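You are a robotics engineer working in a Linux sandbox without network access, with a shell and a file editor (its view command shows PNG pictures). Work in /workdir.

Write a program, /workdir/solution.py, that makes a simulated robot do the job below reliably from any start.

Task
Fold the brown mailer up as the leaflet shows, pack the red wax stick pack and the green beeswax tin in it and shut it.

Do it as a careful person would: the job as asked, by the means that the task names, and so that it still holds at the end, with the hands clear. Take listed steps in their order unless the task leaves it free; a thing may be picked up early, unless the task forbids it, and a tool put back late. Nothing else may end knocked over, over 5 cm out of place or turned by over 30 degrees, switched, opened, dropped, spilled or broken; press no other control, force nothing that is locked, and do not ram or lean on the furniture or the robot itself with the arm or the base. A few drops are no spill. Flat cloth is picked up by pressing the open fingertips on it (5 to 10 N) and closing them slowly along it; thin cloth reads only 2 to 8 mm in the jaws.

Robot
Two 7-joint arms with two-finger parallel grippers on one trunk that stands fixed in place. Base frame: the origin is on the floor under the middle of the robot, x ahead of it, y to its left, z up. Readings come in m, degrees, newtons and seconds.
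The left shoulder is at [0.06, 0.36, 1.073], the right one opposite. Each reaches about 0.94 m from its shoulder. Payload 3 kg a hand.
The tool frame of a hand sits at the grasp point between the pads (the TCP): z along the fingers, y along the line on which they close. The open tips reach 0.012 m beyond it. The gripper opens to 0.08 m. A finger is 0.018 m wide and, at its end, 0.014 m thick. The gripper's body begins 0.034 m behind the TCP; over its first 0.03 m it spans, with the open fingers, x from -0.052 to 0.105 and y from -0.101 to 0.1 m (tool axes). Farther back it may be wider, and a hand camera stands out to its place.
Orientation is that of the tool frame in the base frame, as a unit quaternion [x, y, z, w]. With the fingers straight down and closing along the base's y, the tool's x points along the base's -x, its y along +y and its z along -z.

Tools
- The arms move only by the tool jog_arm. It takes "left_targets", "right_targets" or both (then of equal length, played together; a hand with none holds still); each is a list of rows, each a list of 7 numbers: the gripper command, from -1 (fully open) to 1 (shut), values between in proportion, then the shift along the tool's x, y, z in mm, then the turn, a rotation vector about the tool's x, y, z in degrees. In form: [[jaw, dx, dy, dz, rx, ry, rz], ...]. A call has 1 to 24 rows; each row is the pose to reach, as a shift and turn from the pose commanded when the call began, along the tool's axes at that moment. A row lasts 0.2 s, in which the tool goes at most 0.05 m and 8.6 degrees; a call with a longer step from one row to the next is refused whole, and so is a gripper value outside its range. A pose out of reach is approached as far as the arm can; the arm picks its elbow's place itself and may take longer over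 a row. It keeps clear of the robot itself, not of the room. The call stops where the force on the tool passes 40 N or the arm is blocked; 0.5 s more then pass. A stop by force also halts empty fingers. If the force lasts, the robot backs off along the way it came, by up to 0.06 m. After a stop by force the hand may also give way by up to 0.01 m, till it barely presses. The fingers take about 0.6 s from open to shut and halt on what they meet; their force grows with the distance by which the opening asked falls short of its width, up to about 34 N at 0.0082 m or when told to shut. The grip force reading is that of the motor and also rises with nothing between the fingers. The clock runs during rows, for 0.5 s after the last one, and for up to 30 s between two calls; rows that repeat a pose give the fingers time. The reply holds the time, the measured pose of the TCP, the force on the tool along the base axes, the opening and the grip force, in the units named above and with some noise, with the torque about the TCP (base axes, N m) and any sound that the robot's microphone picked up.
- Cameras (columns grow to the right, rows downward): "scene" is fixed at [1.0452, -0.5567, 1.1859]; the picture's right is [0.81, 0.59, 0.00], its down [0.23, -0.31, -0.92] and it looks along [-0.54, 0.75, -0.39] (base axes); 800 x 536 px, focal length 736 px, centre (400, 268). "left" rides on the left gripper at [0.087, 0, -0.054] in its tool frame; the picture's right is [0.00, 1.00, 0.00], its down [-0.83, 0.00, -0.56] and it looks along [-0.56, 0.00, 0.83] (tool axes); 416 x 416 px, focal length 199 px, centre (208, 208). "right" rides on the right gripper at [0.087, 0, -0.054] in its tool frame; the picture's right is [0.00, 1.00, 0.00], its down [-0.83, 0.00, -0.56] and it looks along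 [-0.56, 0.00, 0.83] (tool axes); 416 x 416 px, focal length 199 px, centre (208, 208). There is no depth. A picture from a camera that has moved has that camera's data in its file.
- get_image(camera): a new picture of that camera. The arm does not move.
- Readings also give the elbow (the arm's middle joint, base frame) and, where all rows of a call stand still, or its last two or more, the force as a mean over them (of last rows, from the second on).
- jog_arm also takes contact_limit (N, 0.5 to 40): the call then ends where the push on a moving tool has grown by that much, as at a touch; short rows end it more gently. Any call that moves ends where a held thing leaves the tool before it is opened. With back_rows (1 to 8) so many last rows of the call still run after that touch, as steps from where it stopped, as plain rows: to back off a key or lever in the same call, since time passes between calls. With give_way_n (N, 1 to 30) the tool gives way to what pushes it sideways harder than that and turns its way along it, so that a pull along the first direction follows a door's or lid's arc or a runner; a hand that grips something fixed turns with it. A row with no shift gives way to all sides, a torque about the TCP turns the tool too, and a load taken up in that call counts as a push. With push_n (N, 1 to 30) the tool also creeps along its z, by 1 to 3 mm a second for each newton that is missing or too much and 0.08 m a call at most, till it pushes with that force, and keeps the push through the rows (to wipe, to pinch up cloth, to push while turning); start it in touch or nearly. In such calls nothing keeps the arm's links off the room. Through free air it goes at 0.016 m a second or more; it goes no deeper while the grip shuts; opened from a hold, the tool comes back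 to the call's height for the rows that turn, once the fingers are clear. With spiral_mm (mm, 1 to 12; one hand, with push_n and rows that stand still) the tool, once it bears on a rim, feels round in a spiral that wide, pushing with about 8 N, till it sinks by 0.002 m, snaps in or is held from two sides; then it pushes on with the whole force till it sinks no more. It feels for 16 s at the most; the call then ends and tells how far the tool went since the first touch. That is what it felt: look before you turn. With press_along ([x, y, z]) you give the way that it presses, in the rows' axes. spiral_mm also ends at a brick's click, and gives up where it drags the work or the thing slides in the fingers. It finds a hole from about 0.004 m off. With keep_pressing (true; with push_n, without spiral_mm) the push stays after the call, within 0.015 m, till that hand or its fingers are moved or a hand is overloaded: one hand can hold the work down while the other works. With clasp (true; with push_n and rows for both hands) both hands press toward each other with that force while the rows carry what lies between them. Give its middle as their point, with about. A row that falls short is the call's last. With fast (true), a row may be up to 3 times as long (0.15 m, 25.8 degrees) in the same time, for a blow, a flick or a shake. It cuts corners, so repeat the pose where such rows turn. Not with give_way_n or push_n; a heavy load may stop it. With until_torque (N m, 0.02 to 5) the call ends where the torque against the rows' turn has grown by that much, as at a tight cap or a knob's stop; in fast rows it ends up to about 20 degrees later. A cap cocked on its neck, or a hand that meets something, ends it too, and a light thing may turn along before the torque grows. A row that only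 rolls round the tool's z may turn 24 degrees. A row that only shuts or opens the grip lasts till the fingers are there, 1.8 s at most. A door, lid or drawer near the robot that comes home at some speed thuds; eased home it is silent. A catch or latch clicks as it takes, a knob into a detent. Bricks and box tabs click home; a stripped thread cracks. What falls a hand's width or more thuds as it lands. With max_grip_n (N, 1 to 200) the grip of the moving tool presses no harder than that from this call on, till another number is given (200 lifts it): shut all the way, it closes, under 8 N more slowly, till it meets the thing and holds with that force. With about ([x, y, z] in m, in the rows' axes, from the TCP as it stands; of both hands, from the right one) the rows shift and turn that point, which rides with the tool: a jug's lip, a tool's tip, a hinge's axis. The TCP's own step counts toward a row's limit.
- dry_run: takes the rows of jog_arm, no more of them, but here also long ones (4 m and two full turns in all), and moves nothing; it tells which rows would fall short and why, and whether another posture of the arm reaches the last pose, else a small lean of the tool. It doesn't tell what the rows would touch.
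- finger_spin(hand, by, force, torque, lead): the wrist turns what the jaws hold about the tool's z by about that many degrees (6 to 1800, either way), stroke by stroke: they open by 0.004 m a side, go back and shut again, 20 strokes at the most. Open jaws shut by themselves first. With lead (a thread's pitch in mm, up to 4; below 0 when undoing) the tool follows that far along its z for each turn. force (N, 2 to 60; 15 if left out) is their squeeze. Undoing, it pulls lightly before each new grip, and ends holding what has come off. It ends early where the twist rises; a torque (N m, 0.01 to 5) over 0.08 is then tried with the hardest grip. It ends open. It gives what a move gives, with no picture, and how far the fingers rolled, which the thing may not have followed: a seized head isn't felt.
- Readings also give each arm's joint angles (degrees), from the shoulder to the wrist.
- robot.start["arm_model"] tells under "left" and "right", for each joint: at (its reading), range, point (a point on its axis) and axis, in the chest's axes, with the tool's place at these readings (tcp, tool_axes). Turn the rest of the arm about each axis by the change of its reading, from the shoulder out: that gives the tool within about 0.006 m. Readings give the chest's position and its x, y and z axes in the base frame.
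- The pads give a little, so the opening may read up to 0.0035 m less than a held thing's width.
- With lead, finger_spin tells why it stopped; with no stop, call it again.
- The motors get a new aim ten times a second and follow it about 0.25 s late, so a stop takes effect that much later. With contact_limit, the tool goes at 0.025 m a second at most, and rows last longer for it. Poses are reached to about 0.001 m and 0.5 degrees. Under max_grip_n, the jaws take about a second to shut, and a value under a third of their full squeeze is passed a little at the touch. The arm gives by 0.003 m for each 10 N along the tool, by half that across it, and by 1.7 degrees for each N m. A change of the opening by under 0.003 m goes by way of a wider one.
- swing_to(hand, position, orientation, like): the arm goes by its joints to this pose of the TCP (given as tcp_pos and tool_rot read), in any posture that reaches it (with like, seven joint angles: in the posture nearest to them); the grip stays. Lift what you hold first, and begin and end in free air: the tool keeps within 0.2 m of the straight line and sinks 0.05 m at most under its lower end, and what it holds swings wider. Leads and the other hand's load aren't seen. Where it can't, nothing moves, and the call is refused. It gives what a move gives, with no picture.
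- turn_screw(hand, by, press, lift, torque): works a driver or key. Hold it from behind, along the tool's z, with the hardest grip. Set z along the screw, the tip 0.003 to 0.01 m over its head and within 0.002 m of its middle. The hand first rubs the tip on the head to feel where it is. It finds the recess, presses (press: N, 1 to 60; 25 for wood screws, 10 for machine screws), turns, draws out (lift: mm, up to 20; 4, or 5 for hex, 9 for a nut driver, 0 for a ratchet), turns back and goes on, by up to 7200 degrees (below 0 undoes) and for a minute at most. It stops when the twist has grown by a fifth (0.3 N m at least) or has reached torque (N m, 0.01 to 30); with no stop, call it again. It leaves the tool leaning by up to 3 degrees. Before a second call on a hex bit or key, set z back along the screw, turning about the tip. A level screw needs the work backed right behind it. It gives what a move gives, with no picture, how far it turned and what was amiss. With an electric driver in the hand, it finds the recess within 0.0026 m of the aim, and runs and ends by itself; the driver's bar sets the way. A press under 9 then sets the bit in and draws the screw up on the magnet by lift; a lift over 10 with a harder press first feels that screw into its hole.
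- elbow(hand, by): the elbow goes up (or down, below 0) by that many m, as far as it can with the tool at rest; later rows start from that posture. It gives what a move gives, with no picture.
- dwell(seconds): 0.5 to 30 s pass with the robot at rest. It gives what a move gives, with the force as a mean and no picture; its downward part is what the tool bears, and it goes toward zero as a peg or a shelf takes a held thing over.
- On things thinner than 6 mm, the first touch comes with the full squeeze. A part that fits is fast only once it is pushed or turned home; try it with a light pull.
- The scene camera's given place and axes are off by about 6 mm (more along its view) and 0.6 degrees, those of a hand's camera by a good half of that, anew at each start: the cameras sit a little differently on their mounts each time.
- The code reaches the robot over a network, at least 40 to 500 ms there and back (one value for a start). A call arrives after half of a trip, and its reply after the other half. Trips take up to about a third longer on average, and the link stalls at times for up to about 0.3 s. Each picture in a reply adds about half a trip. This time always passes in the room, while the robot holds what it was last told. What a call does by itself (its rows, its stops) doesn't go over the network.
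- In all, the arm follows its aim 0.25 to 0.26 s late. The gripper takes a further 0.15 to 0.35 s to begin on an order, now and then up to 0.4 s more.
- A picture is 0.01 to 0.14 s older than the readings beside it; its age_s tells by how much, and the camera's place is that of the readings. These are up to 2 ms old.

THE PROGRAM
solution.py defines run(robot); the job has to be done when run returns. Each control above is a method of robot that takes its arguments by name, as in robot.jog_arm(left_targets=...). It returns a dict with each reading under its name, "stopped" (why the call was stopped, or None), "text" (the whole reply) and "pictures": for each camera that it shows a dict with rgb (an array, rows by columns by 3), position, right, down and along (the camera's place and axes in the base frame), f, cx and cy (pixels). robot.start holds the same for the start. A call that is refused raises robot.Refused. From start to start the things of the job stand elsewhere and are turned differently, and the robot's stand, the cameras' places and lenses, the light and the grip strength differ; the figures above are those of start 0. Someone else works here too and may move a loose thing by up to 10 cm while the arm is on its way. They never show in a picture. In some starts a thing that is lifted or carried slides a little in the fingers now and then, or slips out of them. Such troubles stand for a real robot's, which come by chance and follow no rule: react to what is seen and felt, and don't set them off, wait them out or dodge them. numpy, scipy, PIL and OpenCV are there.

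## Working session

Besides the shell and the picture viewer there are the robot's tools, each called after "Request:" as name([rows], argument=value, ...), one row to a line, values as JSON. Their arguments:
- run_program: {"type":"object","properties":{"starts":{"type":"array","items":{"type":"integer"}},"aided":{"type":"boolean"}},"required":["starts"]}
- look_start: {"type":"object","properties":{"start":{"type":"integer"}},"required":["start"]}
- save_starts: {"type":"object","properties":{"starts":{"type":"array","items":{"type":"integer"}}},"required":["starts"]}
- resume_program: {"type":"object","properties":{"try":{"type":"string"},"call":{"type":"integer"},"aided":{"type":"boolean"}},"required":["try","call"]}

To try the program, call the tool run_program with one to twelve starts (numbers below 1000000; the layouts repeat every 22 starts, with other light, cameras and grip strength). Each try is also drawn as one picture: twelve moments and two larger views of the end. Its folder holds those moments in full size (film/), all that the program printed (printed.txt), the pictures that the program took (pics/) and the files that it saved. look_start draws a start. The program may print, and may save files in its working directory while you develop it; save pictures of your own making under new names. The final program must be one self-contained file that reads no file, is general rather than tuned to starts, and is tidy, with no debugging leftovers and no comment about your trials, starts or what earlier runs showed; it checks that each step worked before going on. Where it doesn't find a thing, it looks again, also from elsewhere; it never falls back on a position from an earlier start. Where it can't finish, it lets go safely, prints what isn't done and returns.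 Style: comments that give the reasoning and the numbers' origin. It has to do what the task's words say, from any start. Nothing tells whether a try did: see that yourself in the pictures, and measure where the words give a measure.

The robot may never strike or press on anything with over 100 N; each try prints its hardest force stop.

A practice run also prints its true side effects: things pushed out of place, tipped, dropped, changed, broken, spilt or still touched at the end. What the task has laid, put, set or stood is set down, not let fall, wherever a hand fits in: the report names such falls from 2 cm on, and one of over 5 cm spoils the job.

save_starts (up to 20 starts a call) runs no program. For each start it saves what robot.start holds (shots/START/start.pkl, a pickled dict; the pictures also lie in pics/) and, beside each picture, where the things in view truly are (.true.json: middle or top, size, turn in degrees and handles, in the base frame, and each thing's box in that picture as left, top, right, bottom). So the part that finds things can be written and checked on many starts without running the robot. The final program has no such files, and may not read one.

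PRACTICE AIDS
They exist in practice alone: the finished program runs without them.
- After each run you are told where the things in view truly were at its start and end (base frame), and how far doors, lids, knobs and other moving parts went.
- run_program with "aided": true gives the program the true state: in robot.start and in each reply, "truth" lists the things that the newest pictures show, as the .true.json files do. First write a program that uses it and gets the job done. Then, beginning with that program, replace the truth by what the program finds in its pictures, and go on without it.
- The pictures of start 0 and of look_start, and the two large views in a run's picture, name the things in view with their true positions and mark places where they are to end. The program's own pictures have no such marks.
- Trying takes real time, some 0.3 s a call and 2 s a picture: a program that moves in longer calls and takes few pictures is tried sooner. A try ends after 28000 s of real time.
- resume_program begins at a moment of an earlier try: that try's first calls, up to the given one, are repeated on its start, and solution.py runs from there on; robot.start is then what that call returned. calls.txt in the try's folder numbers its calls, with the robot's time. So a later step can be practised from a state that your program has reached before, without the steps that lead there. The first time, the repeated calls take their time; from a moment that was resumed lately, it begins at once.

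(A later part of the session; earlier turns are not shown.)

```bash
cd /workdir; cat src/f_places.py src/g_track.py src/b_shapes.py
```

```text
from e_steps import *  #DEV


# ---------------------------------------------------------------------------------------------
# Where on the table each stage is done
# ---------------------------------------------------------------------------------------------

AMPLE = 16  # a margin, as tracks() counts it, beyond which no better way is sought
EITHER_HAND = [(h,) for h in HANDS]
OWN_SIDE = [('left', -1), ('right', 1)]
ANY_SIDE = OWN_SIDE + [(h, -m) for h, m in OWN_SIDE]


def upright_lid(B):
    return [(B @ T((0, 55, 81)), A([128, 6, 81])), (B @ T((0, 57, 190)), A([72, 8, 26]))]


class Fold:
    """A step with the ways in which it can be done, the angles it should leave, and the least that will do."""

    def __init__(self, name, step, ways, leaves, least):
        self.name, self.step, self.ways, self.leaves, self.least = name, step, ways, leaves, least
        self.zones = {}  # for each way what the hands sweep and where they press down, in the mailer's frame
        self.way = None  # the best one at the place chosen

    def near(self, B):
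        """The blocks that the arms' links have to keep off, with the mailer at B."""
        return upright_lid(B) if self.step in (crease_front, fold_ear, roll_side, fold_wing) else []

    def zone(self, g, way):
        if way not in self.zones:
            ghost = Ghost(g, self.step, np.eye(4), *way)
            self.zones[way] = ghost.swept(), A(ghost.pressed)
        return self.zones[way]


class Stage:
    """Folds that are made at one place.

    easy: the pose (x, y, yaw) at which the arms reach them best, as they do at its mirror image.
    scale: how far from it the reach gets poor."""

    def __init__(self, easy, scale, folds):
        self.easy, self.scale, self.folds = A(easy), A(scale), folds
        self.shape, self.place = {}, None

    def strain(self, x, y, yaw):
        return min(np.linalg.norm((A(p) - self.easy) / self.scale) for p in ((x, y, yaw), (x, -y, -180 - yaw)))


def make_stages():
    """The leaflet's order: front and back wall, ears, side walls, and after the goods wings and lid."""
    stages = [
        Stage((530, -20, -48), (110, 140, 28), [
            Fold('the front wall', start_front, EITHER_HAND, {'front': 70}, {'front': 60})]),
        Stage((490, -20, -50), (90, 130, 14), [
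            Fold('the back wall', start_back, EITHER_HAND, {'tilt': 37, 'back': 0}, {}),
            Fold('the back wall', raise_back, [(h, m, cam) for cam in (1, -1) for h, m in ANY_SIDE], {'tilt': 0, 'back': 68}, {'back': 48}),
            Fold('the back wall', crease_back, ANY_SIDE, {'back': 88, ('ear', -1, 1): -17, ('ear', 1, 1): -17}, {'back': 76})]),
        Stage((590, -30, -84), (80, 140, 20), [
            Fold('the front wall', crease_front, OWN_SIDE[::-1], {'front': 88, ('ear', -1, -1): -14, ('ear', 1, -1): -14}, {'front': 78}),
            *(Fold(f'the {h} {wall} ear', fold_ear, [(h, m, end)], {('ear', m, end): 90, wall: 82}, {('ear', m, end): 65})
              for h, m in OWN_SIDE[::-1] for end, wall in ((1, 'back'), (-1, 'front'))),
            Fold('the front and back wall', square_walls, OWN_SIDE, {'front': 87, 'back': 87}, {'front': 78, 'back': 80}),
            *(Fold(f'the {h} side wall', roll_side, [(h, m, h == 'right')], {(part, m): 90 for part in ('outer', 'top', 'inner')},
                   {('outer', m): 80, ('top', m): 70}) for h, m in OWN_SIDE)]),
        Stage((560, -30, -86), (90, 140, 20), [
            *(Fold(f'the {h} wing', fold_wing, [(h, m)], {('wing', m): 100}, {('wing', m): 80}) for h, m in OWN_SIDE[::-1]),
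            Fold('the lid', shut_lid, OWN_SIDE[::-1], {'lid': 90, 'tuck': 90}, {'lid': 84, 'tuck': 75})])]
    for before, stage in zip(stages, stages[1:]):
        stage.shape = before.shape | {k: a for fold in before.folds for k, a in fold.leaves.items()}
    return stages


def inside_table(g, points):
    """How far inside the table's edge the outermost point lies."""
    return (TABLE_HALF - np.abs(apply(inv(g.table), points)[..., :2])).min()


def outline_balls(shape, radius=0):
    """Small spheres along the edges of the mailer with these angles, in its own frame."""
    box = Mailer('')
    box.state.update(shape)
    points = np.vstack([apply(inv(box.pose) @ F, np.c_[p, np.zeros(len(p))])
                        for F, outline, _ in box.slabs().values() for p in [np.vstack([rim(outline, 25)[0], outline])]])
    return np.c_[points, np.full(len(points), radius)]


def clear_ways(g, fold, B):
    """The ways that keep 8 mm off the leaflet and the furniture and press 25 mm inside the table's edge."""
    return [way for way in fold.ways for swept, pressed in [fold.zone(g, way)]
            if inside_table(g, apply(B, pressed)) > 25 and block_gap(g.fixed, carried(B, swept)) > 8]


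def rate(g, stage, B, beat=-100):
    """The least margin of a stage's folds at B, each made in its best way, and those ways."""
    least, chosen = 99, []
    for fold in stage.folds:
        best = -99, fold.ways[0]
        for way in clear_ways(g, fold, B):
            best = max(best, (margin_of(g, fold.near(B), fold.step, B, *way), way), key=lambda b: b[0])
            if best[0] >= AMPLE:
                break
        least = min(least, best[0])
        chosen.append(best[1])
        g.rated.append(round(best[0]))  #DEV
        if least <= beat:
            break
    return least, chosen


def find_place(g, stage, here):
    """Choose the stage's place: here if that will do, else the most easily reached one that is clear."""
    outline, base = outline_balls(stage.shape), grid((-88, 88), (-51, 51))
    g.rated = []  #DEV
    (best, ways), place, tried = rate(g, stage, here), here, []
    g.note('   here', np.round([*here[:2, 3], yaw_of(here)]), g.rated)  #DEV
    spots = itertools.product(range(380, 760, 15), range(-240, 241, 15), range(-170, -9, 5))
    for spot in sorted(spots, key=lambda p: stage.strain(*p) + abs(p[2] - yaw_of(here)) / 90):
        if best >= 13 or len(tried) == (6 if best > 8 else 14) or stage.strain(*spot) > 3:
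            break
        B = on_table(*spot)
        if any(np.linalg.norm((A(spot) - p) / (45, 45, 9)) < 1 for p in tried) or inside_table(g, apply(B, base)) < 15:
            continue
        if block_gap(g.fixed, carried(B, outline)) < 15 or not all(clear_ways(g, fold, B) for fold in stage.folds):
            continue
        tried.append(spot)
        g.rated = []  #DEV
        margin, its_ways = rate(g, stage, B, best)
        g.note('   spot', spot, round(stage.strain(*spot), 1), g.rated)  #DEV
        if margin > best:
            best, place, ways = margin, B, its_ways
    stage.place = place
    for fold, way in zip(stage.folds, ways):
        fold.way = way
    return best


def fence(leaflet, table):
    """Blocks round the leaflet's board and stand, and round what may stand beside and behind the table."""
    return [(leaflet @ T(R=rot_x(LEAFLET_SLOPE)) @ T((0, 154, -3)), A([212, 156, 4])),
            (leaflet @ T((0, 62, 0)), A([212, 62, 8])),
            (leaflet @ T((0, 90, 100)), A([212, 35, 100])),
            (table @ T((TABLE_HALF[0] + 235, 240, 0)), A([200, 300, 115])),
            (table @ T((0, TABLE_HALF[1] + 90, 0)), A([900, 100, 900]))]
from f_places import *  #DEV


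# ---------------------------------------------------------------------------------------------
# Keeping track of the things
# ---------------------------------------------------------------------------------------------

def hide(g, views, thing):
    """Tell the views what may stand in front of a thing."""
    others = [in_hand(g) if t is g.held else t for t in (g.box, *g.goods) if t is not thing]
    for v in views:
        v.blocks = [b for t in others for b in t.blocks()] + g.fixed[:1]


def evidence(g, view):
    """For each pixel, how much it speaks for (> 0) or against card being there, in square mm.

    Brown counts only in front of the table, since the room has brown furniture."""
    eye, (rows, columns) = view.pose()[:3, 3], view.size
    rays = grid(np.arange(1.5, columns, 4), np.arange(1.5, rows, 4), view.f).swapaxes(0, 1) - (*view.centre, 0)
    rays, distance = unit(rays @ view.pose()[:3, :3].T), np.linalg.norm(g.box.pose[:3, 3] - eye)
    rays = rays * np.minimum((eye[2] - TABLE) / np.maximum(-rays[..., 2:], 1e-3), distance + 400)
    on_top = (np.abs(apply(inv(g.table), eye + rays)) < (*TABLE_HALF - 8, 1)).all(-1)
    on_top &= ~crossed([(F, half + 10) for F, half in g.fixed[:1]], eye, rays.reshape(-1, 3)).reshape(on_top.shape)
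    free, on_top = (cv2.resize(a.astype(np.float32), (columns, rows)) > .9 for a in (view.visible(eye + rays)[1], on_top))
    view.maps['trust'] = np.where(on_top, 1, .4)
    return np.clip(3 * (view.maps['brown'] - .5), -1, on_top) * free * (distance / view.f) ** 2


def best_angle(box, views, votes, key, likely, span):
    """Set a crease to the angle in span at which the silhouette agrees best.

    The silhouette often fits a range of angles, so leaving the likely one costs 10 square mm a degree, 300 at most."""
    def slabs_at(a):
        box.state[key] = a
        return list(box.slabs().values())

    seen = box[key]
    moving = [not np.allclose(a[0], b[0]) for a, b in zip(slabs_at(0), slabs_at(10))]
    votes = [vote * (1 - v.mask(s for s, m in zip(slabs_at(0), moving) if not m)) for v, vote in zip(views, votes)]

    def merit(a):
        slabs = list(itertools.compress(slabs_at(a), moving))
        return sum(vote[v.mask(slabs) > 0].sum() for v, vote in zip(views, votes)) - 10 * min(abs(a - likely), 30)

    box.state[key] = max((likely, seen, *np.linspace(*span, int(np.ptp(span) / 9) + 2)), key=merit)


def agreement(box, views, votes):
    """What speaks for the mailer's silhouette, and what against it."""
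    covered = np.concatenate([vote[v.mask(box.slabs().values()) > 0] for v, vote in zip(views, votes)])
    return np.maximum(covered, 0).sum(), np.maximum(-covered, 0).sum()


def fit_mailer(box, views, reaches, learn=None):
    """Creases that were bent may shift by some degrees; the others hardly."""
    creases = {k: 4 if abs(box[k]) > 8 else 1.5 for k in box.slabs() if k not in ('base', *box.latched)}
    return fit(box, views, dict(x=10, y=10, yaw=4) | creases | ({'tilt': 5} if box['tilt'] > 8 else {}), reaches, learn)


def seek_mailer(box, views):
    """Find the mailer, folded as it is, within 130 mm and 45 degrees of where it was."""
    points = np.vstack([apply(inv(box.pose) @ F, np.c_[p, np.zeros(len(p))]) for F, outline, _ in box.slabs().values()
                        for p in [(rim(outline, 12)[0] - np.mean(outline, 0)) * .85 + np.mean(outline, 0)]])
    points[:, 2] = 2 + 20 * np.round(points[:, 2] / 20)
    box.put_at(search(views, 'brown', points, np.ones(len(points)), box['yaw'] + np.arange(-45, 46, 5), 6, box.pose[:2, 3], 130, agreed)[1])


def track_mailer(g, views, expect):
    """expect: the angles that the last step was to leave. They are weighed against those before it."""
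    box, votes, found = g.box, [evidence(g, v) for v in views], []
    before = box.state
    for moved in (False, True):
        for wish in (expect, {})[not expect:]:
            box.state = before | wish
            if moved:
                seek_mailer(box, views)
            fit_mailer(box, views, (16, 10, 6, 4))
            # In doubt the step has worked: 150 square mm is a sixteenth of an ear.
            found.append((np.subtract(*agreement(box, views, votes)) + 150 * bool(wish), box.state))
        box.state = dict(max(found, key=lambda f: f[0])[1])
        for key, a in expect.items():
            best_angle(box, views, votes, key, a, (before.get(key, 0), a))
        if 'front' not in expect and 20 < before.get('front', 0) < 76:
            best_angle(box, views, votes, 'front', before['front'], (30, 80))  # it is seen against card from most sides
        share, count = fit_mailer(box, views, (6, 4, 3))
        g.quality = share, count, moved  #DEV
        if share > .8 and count > 150:
            fit_mailer(box, views, (3, 3), g.cameras)
        if share > .7 and count > 80:
            return True
    return share > .55 and count > 50


def track_good(g, good, views, within, sure):
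    spread = dict(x=12, y=12, **({'yaw': 10} if good.colour == 'red' else {}))
    yaws = good['yaw'] + np.arange(-90, 90, 10) if good.colour == 'red' else [good['yaw']]
    before, found = good.state, []
    for moved in (False, True):
        good.state = dict(before)
        if moved:
            good.put_at(search(views, good.colour, *pattern_of(good, 4, 12), yaws, 4, good.pose[:2, 3], within, agreed)[1])
        found.append((*fit(good, views, spread, (12, 8, 5, 3, 3)), good.state))
        if found[0][0] > .8 and found[0][1] > 30:
            break
    share, count, good.state = max(found, key=lambda f: f[0] * f[1])
    g.quality = share, count, moved  #DEV
    return share > .75 and count > 30 if sure else share > .5 and count > 18


def track(g, thing, views, expect={}, within=140, sure=False):
    """Bring a thing's state up to date; if the views don't show it well, leave that as it was and give False."""
    before = dict(thing.state)
    hide(g, views, thing)
    found = track_mailer(g, views, expect) if thing is g.box else track_good(g, thing, views, within, sure)
    g.tracked(thing, found, expect, sure)  #DEV
    if not found:
        thing.state = before
    return found


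def slid(g, views):
    """How far the good that is held sits from where it should, toward the hand's camera."""
    good = in_hand(g)
    hide(g, views, g.held)
    share, _ = fit(good, views, dict(x=8, y=8, z=3), (12, 8, 5, 3))
    g.quality = share, good['x'], good['y'], good['z']  #DEV
    return (g.grasp[1][0, :2] @ (good['x'], good['y'])) * (share > .5)


def balance(g, views):
    """Measure the cameras' colour casts on the bare table."""
    top = apply(g.table, grid(*(np.arange(30 - h, h - 30, 8) for h in TABLE_HALF)))
    for v in views:
        v.blocks = [(F, half + 12) for F, half in g.box.blocks() + g.fixed[:3]]
    for camera in g.cameras.values():
        camera.balance(np.vstack([v.colours(top) for v in views if v.camera is camera]), 50)
    for v in views:
        v.develop()


def locate_all(g, views):
    """Find the flat blank, and by it the cameras' errors; then the leaflet, the table and the goods."""
    for v in views:
        v.blocks = []
    if g.table is None:
        g.box.put_at(search(views, 'brown', *pattern_of(g.box, 6, 24), range(-180, 180, 5), 6)[1])
    fit(g.box, views, dict(x=30, y=30, yaw=10), (30, 20, 14, 9, 6, 4, 4), g.cameras)
    leaflet = find_leaflet(views)[1]
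    g.table = find_table(views, leaflet, [g.box])
    g.fixed = fence(leaflet, g.table)
    g.leaflet = leaflet  #DEV
    balance(g, views)
    for good in g.goods:
        if not track(g, good, views):
            good.put_at(g.table)
            track(g, good, views, within=450)
from a_geometry import *  #DEV


# ---------------------------------------------------------------------------------------------
# Shapes of the things, as measured in pictures of them
# ---------------------------------------------------------------------------------------------

def rectangle(half_width, length, far_half_width=None):
    far = far_half_width or half_width
    return [(-half_width, 0), (half_width, 0), (far, length), (-far, length)]


TABLE_HALF = A([305, 285])
LEAFLET_SLOPE = 73
EAR = [(3.5, 0), (59, 0), (59, 22), (43.5, 47), (3.5, 47)]  # (along its crease, out from it)
WING = [(3, 0), (93, 0), (78, 38), (63, 51), (53, 51), (32, 43), (10, 28)]
TUCK = [(-71.5, 0), (71.5, 0), (71.5, 32), (65, 47.5), (49.5, 54), (-49.5, 54), (-65, 47.5), (-71.5, 32)]


class Thing:
    """A thing made of convex slabs, placed by the numbers in `state` (missing ones are 0)."""

    def __init__(self, name, x=0.0, y=0.0, yaw=0.0):
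        self.name = name
        self.state = dict(x=x, y=y, yaw=yaw)
        self.ground = T((0, 0, TABLE))  # the frame in which x, y and yaw count
        self.missed = False  # whether the last look before a step failed to show it

    def __getitem__(self, key):
        return self.state.get(key, 0.0)

    @property
    def pose(self):
        return self.ground @ T((self['x'], self['y'], 0), rot_z(self['yaw']))

    @property
    def shape(self):
        return {k: a for k, a in self.state.items() if k not in ('x', 'y', 'yaw')}

    def put_at(self, M):
        self.state.update(x=M[0, 3], y=M[1, 3], yaw=yaw_of(M))

    def blocks(self):
        """A block (frame, half sizes) round each slab."""
        out = []
        for F, outline, thickness in self.slabs().values():
            lo, hi = np.min(outline, 0), np.max(outline, 0)
            out.append((F @ T((*(lo + hi) / 2, 0)), A([*(hi - lo) / 2, thickness / 2])))
        return out


class Mailer(Thing):
    colour = 'brown'
    latched = ()  # the creases that a latched side wall holds square

    def latch(self, m):
        creases = ('outer', m), ('top', m), ('inner', m), ('ear', m, -1), ('ear', m, 1)
        self.latched += creases
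        self.state.update(dict.fromkeys(creases, 90))

    def slabs(self):
        """Each panel's frame lies on its crease, y across the panel and z toward its inner face."""
        out = {}

        def panel(name, parent, at, direction, outline):
            F = parent @ T((*at, 0), rot_z(direction) @ rot_x(self[name]))
            out[name] = F, outline, CARD
            return F

        # `tilt` raises the base about the back crease, as when the blank rests on its back wall.
        base = self.pose @ T((0, 51.5, CARD / 2), rot_x(-self['tilt'])) @ T((0, -51.5, 0))
        out['base'] = base @ T((0, -51.5, 0)), rectangle(88.3, 103), CARD
        front = panel('front', base, (0, -51.5), 180, rectangle(85, 60))
        back = panel('back', base @ T((0, 51.5, 0), rot_x(self['tilt'])), (0, 0), 0, rectangle(85, 60.8))
        lid = panel('lid', back, (0, 60.8), 0, rectangle(77, 99.7))
        panel('tuck', lid, (0, 99.7), 0, TUCK)
        for m in (-1, 1):
            for end, wall in ((-1, front), (1, back)):
                s = m * end
                panel(('ear', m, end), wall, (85 * s, 0), -90 * s, [(-s * a, b) for a, b in EAR])
            panel(('wing', m), lid, (77 * m, 0), -90 * m, [(-m * a, b) for a, b in WING])
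            outer = panel(('outer', m), base, (88.3 * m, 0), -90 * m, rectangle(53, 61.1))
            top = panel(('top', m), outer, (0, 61.1), 0, rectangle(50, 6.7))
            panel(('inner', m), top, (0, 6.7), 0, rectangle(48, 58, 45.5))
        return out


class Good(Thing):
    """A flat item; `z` is the height of its underside over the table."""

    def __init__(self, name, colour, outline, height, width):
        super().__init__(name)
        self.colour, self.outline, self.height, self.width = colour, outline, height, width

    def slabs(self):
        return {'body': (self.pose @ T((0, 0, self['z'] + self.height / 2)), self.outline, self.height)}


def make_goods():
    circle = [(26.5 * cd(a), 26.5 * sd(a)) for a in range(0, 360, 20)]
    return (Good('the wax stick pack', 'red', [(-45, -22), (45, -22), (45, 22), (-45, 22)], 17, 44),
            Good('the beeswax tin', 'green', circle, 18, 54))
```

```bash
cd /workdir; for s in 1 3 5 6 8 16 18 19; do echo "== $s"; grep -A40 "== roll_side" runs/078_start$s/log.txt | grep -E "== roll|down|pinch|after|see brown" | cut -c1-200 | head -12; done
```

```text
== 1
[338] == roll_side m30 ['left', -1, False] [596. -59. -84.] real 1229
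  <37> see brown q0.86,316 err(1.3,-0.0,-0.4)
[368] 674s down l(-70,-22,33|-0,-0,-1) r(205,0.8,46|0,-0,-1) lfe=89 low=87 lwt=9 liw=126 box(1,1,-1)
[372] 683s pinch 12.7 l(-70,-22,25|-2,-0,6) r(205,0.7,46|-0,0,-0) low=90 lwt=46 box(13,2,0)
  <38> see brown q0.93,351 err(-1.0,-0.0,0.6)
[384] 699s after l(-69,-22,103|-1,1,0) r(205,1.0,46|0,-0,0)  box(16,0,-1)
[384] == roll_side m28 ['right', 1, True] [598. -74. -84.] real 1373
  <39> see brown q0.93,303 err(-0.3,0.1,0.6)
[414] 754s down l(-179,-23,102|-0,-1,0) r(69,-20,34|-0,-0,0) lfe=89 rfe=89 row=87 rwt=9 riw=126 box(-2,1,0)
[418] 762s pinch 15.4 l(-179,-23,102|-0,-0,0) r(68,-21,28|3,1,7) row=90 rwt=38 riw=129 box(-14,1,-1)
[424] 772s pinch 11.3 l(-179,-23,102|-0,0,0) r(69,-22,26|0,0,1) rwt=51 riw=124 box(-15,0,-1)
  <40> see brown q0.96,280 err(0.5,-0.0,-0.3)
== 3
[305] == roll_side m30 ['left', -1, False] [596.  62. -74.] real 1141
  <33> see brown q0.88,394 err(-0.7,1.6,-0.5)
[337] 634s down l(-69,-21,33|0,0,-1) r(206,-0.1,44|-0,1,-1) liw=126 box(1,0,-0)
[341] 642s pinch 11.0 l(-69,-21,26|-2,-0,5) r(206,-0.3,45|0,-0,-0) low=90 lwt=51 liw=124 box(15,1,1)
  <34> see brown q0.86,344 moved err(-0.4,1.9,0.2)
[352] 656s after l(-70,-23,100|-0,0,1) r(206,-0.2,45|1,1,-0) lwt=90 box(16,0,-0)
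[352] == roll_side m30 ['right', 1, True] [603.  48. -75.] real 1285
  <35> see brown q0.87,288 err(-0.3,1.9,-0.0)
[380] 712s down l(-179,-23,102|0,1,0) r(68,-22,33|1,1,1) row=88 rwt=11 riw=124 box(-1,-0,0)
[384] 720s pinch 11.8 l(-179,-23,102|0,0,0) r(69,-22,25|2,0,5) lfe=89 row=90 rwt=48 riw=126 box(-14,-0,0)
  <36> see brown LOST q0.45,120 moved err(11.6,1.8,0.0)
  <37> see brown q0.83,436 err(0.6,3.5,-0.2)
== 5
[317] == roll_side m10 ['left', -1, False] [549. -72. -55.] real 1384
  <34> see brown q0.97,337 err(1.2,0.4,-0.3)
[349] 773s down l(-68,-22,33|0,1,1) r(206,0.2,47|1,1,-1) low=88 lwt=9 liw=125 box(1,2,0)
[353] 783s pinch 11.3 l(-69,-22,27|-3,-0,6) r(206,0.2,47|0,0,0) lfe=90 low=90 lwt=49 box(15,2,0)
  <35> see brown q0.75,178 err(-6.3,0.5,-0.4) BIG
[364] 798s after l(-68,-21,100|-0,1,-1) r(206,0.2,47|-0,0,-0) lwt=89 liw=90 box(16,2,0)
[364] == roll_side m30 ['right', 1, True] [558. -80. -55.] real 1552
  <36> see brown q0.96,258 err(0.7,0.6,-0.7)
[393] 863s down l(-178,-21,102|0,1,0) r(70,-21,33|1,-0,2) row=88 rwt=9 riw=125 box(-0,0,-0)
[397] 873s pinch 10.5 l(-178,-21,102|-0,-0,0) r(69,-22,26|2,0,6) row=90 rwt=51 box(-15,0,-0)
  <37> see brown q0.98,318 err(0.6,0.1,0.1)
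[410] 891s after l(-178,-21,102|-0,-0,0) r(70,-22,100|-1,-1,0) lbe=89 box(-15,-0,-0)
== 6
[320] == roll_side m10 ['left', -1, False] [564. -58. -65.] real 1275
  <34> see brown q0.94,358 err(-0.3,0.5,-0.4)
[349] 654s down l(-69,-22,33|-0,0,1) r(207,0.6,46|-0,-0,0) lfe=89 low=87 lwt=9 liw=126 box(1,1,0)
[353] 662s pinch 12.1 l(-69,-21,27|-3,0,7) r(207,0.4,46|0,-0,-0) low=90 lwt=47 box(14,3,0)
[369] 687s pinch 9.2 l(-69,-22,25|-0,0,0) r(207,0.5,46|-0,0,-0) lwt=60 liw=120 box(16,2,0)
  <35> see brown q0.87,290 err(-1.1,1.3,-0.4)
[381] 701s after l(-69,-21,100|-0,-0,-1) r(207,0.6,46|-0,1,1)  box(15,3,0)
[381] == roll_side m30 ['right', 1, True] [574. -68. -65.] real 1464
  <36> see brown q0.96,344 err(-0.3,0.8,-0.5)
[409] 752s down l(-180,-22,102|0,-0,-0) r(70,-22,34|1,-1,1) row=87 rwt=9 riw=126 box(-2,0,0)
[413] 761s pinch 12.4 l(-180,-22,102|-0,-0,-0) r(70,-22,27|3,-0,7) lfe=89 row=90 rwt=47 box(-13,2,0)
  <37> see brown q0.98,323 err(-0.2,0.2,-0.4)
== 8
[312] == roll_side m24 ['left', -1, False] [597. -26. -65.] real 1232
  <33> see brown q0.89,396 err(1.9,1.0,0.5)
[343] 698s down l(-69,-22,34|-1,0,1) r(208,1.6,47|-0,0,0) low=88 lwt=9 liw=125 box(0,1,-0)
[347] 707s pinch 11.5 l(-70,-22,27|-3,-0,7) r(207,1.5,47|-0,0,0) lfe=90 low=90 lwt=49 box(14,2,1)
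  <34> see brown q0.80,295 err(-1.7,-0.2,0.1)
[358] 721s after l(-67,-22,99|1,-1,0) r(208,1.6,46|-1,0,-0)  box(17,1,1)
[358] == roll_side m30 ['right', 1, True] [604. -41. -64.] real 1385
  <35> see brown q0.91,282 err(0.2,0.0,-0.3)
[387] 781s down l(-177,-22,103|1,-0,-0) r(69,-21,33|1,-1,1) row=87 rwt=9 riw=126 box(-3,2,0)
[391] 789s pinch 11.1 l(-177,-23,103|-0,0,0) r(69,-22,27|2,0,6) row=90 rwt=49 box(-14,1,-1)
  <36> see brown q0.95,260 err(0.7,-0.1,-0.0)
[403] 805s after l(-177,-22,103|1,0,0) r(69,-21,99|-0,1,-0)  box(-15,1,0)
== 16
[312] == roll_side m14 ['left', -1, False] [548. -43. -70.] real 1199
  <33> see brown q0.96,279 err(1.6,0.0,0.4)
[339] 660s down l(-69,-22,34|0,-1,1) r(208,-1.0,47|0,-0,-0) low=88 lwt=9 liw=125 box(1,1,-0)
[343] 670s pinch 10.9 l(-69,-22,26|-3,-0,7) r(208,-1.2,47|-0,-0,-0) lfe=90 low=90 lwt=52 box(15,2,-0)
  <34> see brown q0.94,288 err(-0.7,0.4,0.3)
[358] 688s after l(-71,-22,98|-1,1,-0) r(208,-0.9,48|-1,1,-0) B=88 lwt=79 box(14,3,-0)
[358] == roll_side m30 ['right', 1, True] [556. -55. -70.] real 1343
  <35> see brown q0.97,329 err(0.9,0.5,0.2)
[386] 742s down l(-180,-24,101|-1,-0,-0) r(69,-22,33|0,0,-0) row=87 rwt=9 riw=126 box(-2,1,-0)
[390] 751s pinch 10.5 l(-180,-24,101|-0,-0,-0) r(70,-21,26|2,-0,5) row=90 rwt=53 riw=124 box(-15,3,-0)
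  <36> see brown q0.98,341 err(0.9,0.5,-0.3)
[403] 767s after l(-180,-24,101|-0,-0,0) r(68,-21,100|-0,0,-1) B=88 rwt=89 box(-16,2,1)
== 18
[313] == roll_side m30 ['left', -1, False] [595. -12. -75.] real 1149
  <34> see brown q0.89,396 err(1.2,-0.3,0.5)
[344] 641s down l(-69,-22,32|-0,-0,1) r(205,2.3,46|-0,0,-1) lfe=90 low=88 lwt=9 liw=126 box(1,2,0)
[348] 649s pinch 11.7 l(-68,-20,25|-3,-1,6) r(205,2.4,46|-0,0,0) low=90 lwt=49 box(16,3,0)
  <35> see brown q0.90,341 moved err(0.6,0.1,-0.2)
[360] 664s after l(-68,-23,99|0,-0,-0) r(205,2.4,46|0,-1,0) B=88 box(16,1,0)
[360] == roll_side m30 ['right', 1, True] [600. -28. -74.] real 1298
  <36> see brown q0.88,292 err(0.3,0.1,-0.4)
[389] 725s down l(-178,-21,103|0,0,-0) r(69,-21,32|-0,-0,-0) row=87 rwt=9 riw=127 box(-2,1,0)
[393] 733s pinch 11.4 l(-178,-21,103|-0,0,-0) r(68,-22,26|2,-0,5) row=90 rwt=51 riw=124 box(-16,1,-1)
[409] 759s pinch 9.5 l(-178,-21,103|0,0,-0) r(69,-23,25|0,-0,-0) rwt=59 riw=120 box(-16,0,0)
  <37> see brown q0.95,260 err(0.8,0.3,0.2)
== 19
[318] == roll_side m30 ['left', -1, False] [582. -59. -70.] real 1153
  <34> see brown q0.94,384 err(1.1,0.3,-0.2)
[348] 634s down l(-70,-22,33|1,-0,1) r(206,-0.3,46|-0,1,0) lfe=89 low=87 lwt=9 liw=126 box(1,-0,0)
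[352] 642s pinch 10.5 l(-70,-22,27|-3,-0,6) r(206,-0.4,46|-0,-0,0) low=90 lwt=52 liw=124 box(15,-1,0)
  <35> see brown q0.89,339 err(0.0,0.3,0.4)
[364] 656s after l(-69,-21,99|1,0,0) r(206,-0.2,46|0,0,-0) B=89 lwt=80 box(16,-1,-1)
[364] == roll_side m30 ['right', 1, True] [586. -75. -71.] real 1285
  <36> see brown q0.95,341 err(0.8,0.1,0.3)
[392] 709s down l(-179,-21,102|0,0,-0) r(70,-22,33|2,-0,0) row=87 rwt=9 riw=127 box(-0,1,-0)
[396] 718s pinch 10.6 l(-179,-21,102|-0,-0,-0) r(70,-23,25|1,-0,3) row=90 rwt=52 riw=124 box(-14,0,-0)
  <37> see brown q0.96,302 err(1.0,0.8,-0.6)
[409] 734s after l(-179,-21,102|-1,0,-0) r(69,-22,99|1,-0,-0)  box(-16,-0,1)
```

```bash
cd /workdir; for s in 1 8 19; do echo "== $s"; grep -A40 "== shut_lid" runs/078_start$s/log.txt | cut -c1-220 | head -16; done; for s in 1 3 5 6 8 16 18 19; do grep -A40 "== shut_lid" runs/078_start$s/log.txt | grep "see brown" | tail -1| cut -c1-220; done
```

```text
== 1
[541] == shut_lid m50 ['right', 1] [597. -58. -85.] real 1800
  routes [('left', 43, 0, 210), ('right', 40, 70, 0)]
  <55> see brown q0.96,351 err(-0.2,-0.6,-0.1)
[554] 961s on rim l(-83,-9.3,72|-0,1,19) r(20,95,217|1,0,3)  box(0,1,0)
[555] 965s 40 l(-83,-9.3,72|-0,2,18) r(20,57,210|0,-2,12) lid=11 T=7 box(0,1,0)
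[557] 969s closed l(-83,-9.4,72|-0,1,19) r(20,40,154|0,-1,3) B=86 lid=4 T=107 rwt=85 box(0,1,0)
[563] 977s 68 l(-83,-9.3,72|-1,1,18) r(19,-27,86|-0,-2,5) B=91 lid=64 T=111 riw=96 box(0,1,0)
[573] 996s pressed l(-83,-9.4,72|-0,1,19) r(20,-39,61|1,-1,11) lid=92 T=88 box(0,1,0)
[575] 1001s tidied l(-82,-9.4,72|0,0,19) r(20,-89,49|-1,-2,-2) F=89 box(0,1,0)
  <56> see brown q1.00,366 err(1.0,-1.0,0.1) lid89/91 T90/88
[580] 1004s after l(-141,-7.5,130|0,1,-0) r(20,-99,130|-0,-0,-0)  box(-1,1,0)
  routes [('left', 68, 0, 0), ('right', 44, 0, 0)]
[588] 1016s END  box(-1,1,0)
real 1939 cpu 112
== 8
[543] == shut_lid m50 ['right', 1] [560. -17. -85.] real 1909
  routes [('left', 46, 0, 210), ('right', 40, 140, 0)]
  <58> see brown q0.86,371 err(0.8,0.6,-0.5)
[556] 1052s on rim l(-81,-9.2,72|-2,-2,24) r(20,95,217|1,-0,5) lwt=94 box(-1,-1,-0)
[557] 1056s 40 l(-81,-9.1,72|-1,-2,23) r(20,57,210|4,-2,15) lid=11 T=8 box(-1,-1,-0)
[559] 1061s closed l(-81,-8.8,72|-1,-3,24) r(20,40,152|0,-1,2) lid=1 T=111 box(-1,-1,-0)
[565] 1070s 68 l(-81,-8.8,71|-1,-2,23) r(19,-27,84|-1,-2,4) B=91 lid=68 T=110 rwt=85 box(-1,-1,-0)
[573] 1087s pressed l(-81,-8.5,71|-1,-1,23) r(20,-40,61|3,-3,11) lid=92 T=88 box(-1,0,-0)
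[575] 1092s tidied l(-81,-8.4,71|-1,-1,23) r(19,-89,48|2,-5,3) F=90 riw=94 box(-1,0,-0)
  <59> see brown q0.84,354 err(0.5,2.3,-0.7) lid90/92 T90/88
[580] 1096s after l(-139,-10,131|0,-0,-0) r(19,-100,129|-1,1,-0)  box(-2,-1,1)
  routes [('left', 50, 0, 0), ('right', 67, 0, 0)]
[586] 1107s END  box(-2,-1,1)
real 2054 cpu 118
== 19
[588] == shut_lid m50 ['left', -1] [575. -61. -70.] real 1842
  routes [('right', 43, 70, 140), ('left', 40, 140, 0)]
  <64> see brown q0.97,407 err(0.1,0.6,0.2)
[601] 1005s on rim l(-20,100,217|-1,-0,3) r(83,-9.8,72|-0,-2,20)  box(-0,-1,-0)
[602] 1009s 40 l(-20,55,210|-4,-3,13) r(83,-9.7,72|0,-1,20) lid=12 T=7 box(-0,-1,-0)
[604] 1014s closed l(-20,40,154|1,-1,3) r(83,-9.6,72|0,-1,20) B=86 lid=5 T=107 box(-0,-1,-0)
[610] 1022s 68 l(-19,-28,86|1,-2,4) r(83,-9.5,72|-0,0,19) B=91 lid=65 T=112 liw=88 box(-0,-1,-0)
[619] 1039s pressed l(-20,-40,61|-3,-2,11) r(83,-9.4,72|0,0,19) F=84 lid=91 T=88 box(-0,-1,-0)
[621] 1044s tidied l(-20,-90,49|1,-4,-1) r(83,-9.4,72|0,-0,20) F=89 box(0,0,-0)
  <65> see brown q0.99,377 err(-0.3,0.4,-0.1) lid90/91 T90/88
[626] 1047s after l(-20,-100,130|-1,0,-0) r(140,-11,130|0,0,-0)  box(0,0,-0)
  routes [('left', 46, 0, 0), ('right', 73, 0, 0)]
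[631] 1056s END  box(0,0,-0)
real 1968 cpu 129
  <56> see brown q1.00,366 err(1.0,-1.0,0.1) lid89/91 T90/88
  <65> see brown q0.99,418 err(-0.7,2.6,0.3) lid88/93 T90/87
  <55> see brown q1.00,379 err(-0.6,0.3,0.1) lid89/91 T90/88
  <63> see brown q0.99,455 err(-0.2,1.0,-0.5) lid88/92 T90/88
  <59> see brown q0.84,354 err(0.5,2.3,-0.7) lid90/92 T90/88
  <54> see brown q0.97,446 err(-0.3,0.3,0.4) lid88/92 T90/88
  <53> see brown q1.00,435 err(0.3,0.1,0.6) lid88/91 T90/88
  <65> see brown q0.99,377 err(-0.3,0.4,-0.1) lid90/91 T90/88
```

```bash
cd /workdir/dev; cat ed.py; cat F; cat fake.py | head -90; nproc
```

```text
def sub(path,a,b,n=1):
    path='/workdir/'+{'a':'src/a_geometry.py','b':'src/b_shapes.py','c':'src/c_sight.py','d':'src/d_robot.py','e':'src/e_steps.py','f':'src/f_places.py','g':'src/g_track.py','h':'src/h_job.py'}.get(path,path)
    s=open(path).read(); assert a in s,(path,a); open(path,'w').write(s.replace(a,b) if n==0 else s.replace(a,b,n))
def between(path,a,b,new):
    """replace from a up to (not including) b"""
    p='/workdir/'+{'a':'src/a_geometry.py','b':'src/b_shapes.py','c':'src/c_sight.py','d':'src/d_robot.py','e':'src/e_steps.py','f':'src/f_places.py','g':'src/g_track.py','h':'src/h_job.py'}.get(path,path)
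    s=open(p).read(); i=s.index(a); j=s.index(b,i) if b else len(s); open(p,'w').write(s[:i]+new+s[j:])
#!/bin/bash
cd /workdir/dev; export OMP_NUM_THREADS=1 OPENBLAS_NUM_THREADS=1
echo $@ | tr ' ' '\n' | timeout 570 xargs -P2 -I{} sh -c 'python3 fake.py q {} 2>&1 | grep -v "^Trouble" | uniq | tail -4' | sed -E 's/ piup2. lain2.//g; s/ [a-z]+(2[0-9]|[3-5][0-9])\b//g; s/ 1 1//; s/short 0//' | cut -c1-300
"""Kinematic stand-in for the job's planning, offline."""
import sys,os; os.chdir('/tmp'); sys.path.insert(0,'/workdir/dev')
import main,h_job,e_steps
from main import *
import tp
class F(DRig):
    def pose(s,h): return s.cmd[h] if hasattr(s,'cmd') else super().pose(h)
    def joints(s,h): return s.q[h]
    def width(s,h): return s.held.width-1 if s.held else s.open[h] if hasattr(s,'open') else 80
    def force(s,h): return A([0,0,3.])
    def jog(s,rows,**k):
        for h,ps in rows.items():
            for M in ps:
                s.q[h],e=s.arms[h].inverse(s.q[h],M)
                if e>4: s.short=max(s.short,e)
            s.cmd[h]=ps[-1]
    def press(s,*a,**k): pass
    def dwell(s,t): pass
    def st(s,*a): pass
    def record(s,*a,**k): pass
    def checkpoint(s,n): pass
    def take(s,r): return r
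    def note(s,*a):
        if verbose or 'TROUBLE' in a[0]: print(*a)
        if 'aside' in a[0]: s.out.append(a[0].split()[1][0]+'('+','.join(a[0].split()[3::2])+')')
        if 'routes' in a[0] and any(r[1]<10 for r in a[1]): s.out.append('!'+str(min(r[1] for r in a[1])))
    def begin(s,step,M,margin,way):
        s.drawn.append((step.__name__,[(t.colour,list(t.slabs().values())) for t in (s.box,*s.goods)]))
        s.out.append(''.join(w[:2] for w in step.__name__.split('_'))+f'{margin:.0f}'+('*' if step.__name__[:2] in('dr','sl') else ''))
        if verbose: print('==',step.__name__,round(margin),[a for a in way if isinstance(a,(str,int,tuple))])
verbose=sys.argv[1]=='v'
e_steps.latch=lambda *a:0
def track(g,thing,views,expect={},**k):
    thing.state.update(expect); return True
def latch(g,*a): g.clicks+=1
h_job.track=track; h_job.slid=lambda *a:0; h_job.glance=lambda g:[]; h_job.survey=lambda g:0; e_steps.latch=latch
for i in map(int,sys.argv[2:]):
    o=tp.setup(i); r=o.robot; r.Refused=KeyError; g=F(r); g.q={h:o.joints(h) for h in HANDS}; g.table,g.fixed,g.box,g.goods=o.table,o.fixed,o.box,o.goods; g.out=[]; g.drawn=[]; g.short=0; g.stages=make_stages(); g.lastheld=None
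    def swing(hand,position,like,orientation): g.q[hand]=A(like); g.cmd[hand]=g.arms[hand].forward(A(like))[0]
    r.swing_to=lambda **k: swing(**k) or {'stopped':None}; t=time.time()
    try: g.out+=[str(int(go(g,stations(g,a)))) for a in(65,135)]; do_job(g,[f for s in g.stages for f in s.folds]+list(g.goods))
    except (Stop,Amiss) as e: g.out.append(repr(e)); g.drawn.append(('end',[(t.colour,list(t.slabs().values())) for t in (g.box,*g.goods)])); g.out.append(str([A([*s.place[:2,3],yaw_of(s.place)]).round().tolist() for s in g.stages if s.place is not None]))
    print(i,*g.out,f'short {g.short:.0f} {time.time()-t:.0f}s',flush=True)
    im=np.full((270,280,3),255,np.uint8); px=lambda p:np.round((apply(inv(g.table),p)[:,:2]*(1,-1)+(420,380))/3).astype(np.int32)
    cv2.polylines(im,[px(apply(g.table,[(a*305,b*285,0) for a,b in((1,1),(1,-1),(-1,-1),(-1,1))]))],1,(0,0,0)); cv2.polylines(im,[px(apply(tp.tables[i][0],[(-210,0,0),(210,0,0),(210,120,0),(-210,120,0)]))],1,(0,0,0))
    for k,(n,ts) in enumerate(g.drawn):
        for c,slabs in ts:
            col={'red':(0,0,255),'green':(0,160,0)}.get(c) or ((190,190,190) if k==0 else {'start_back':(255,120,0),'crease_front':(0,140,220),'fold_wing':(200,0,200),'end':(0,0,0)}.get(n))
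            for F_,o_,_ in slabs if col else []: cv2.polylines(im,[px(apply(F_,np.c_[o_,np.zeros(len(o_))]))],1,col)
    for sy in(360,-360): cv2.circle(im,tuple(px(A([[60,sy,0]]))[0].tolist()),755//3,(200,200,0))
    cv2.putText(im,str(i),(2,16),0,.6,(0,0,0),2); cv2.imwrite(f'/tmp/plan{i}.png',im)
2
```

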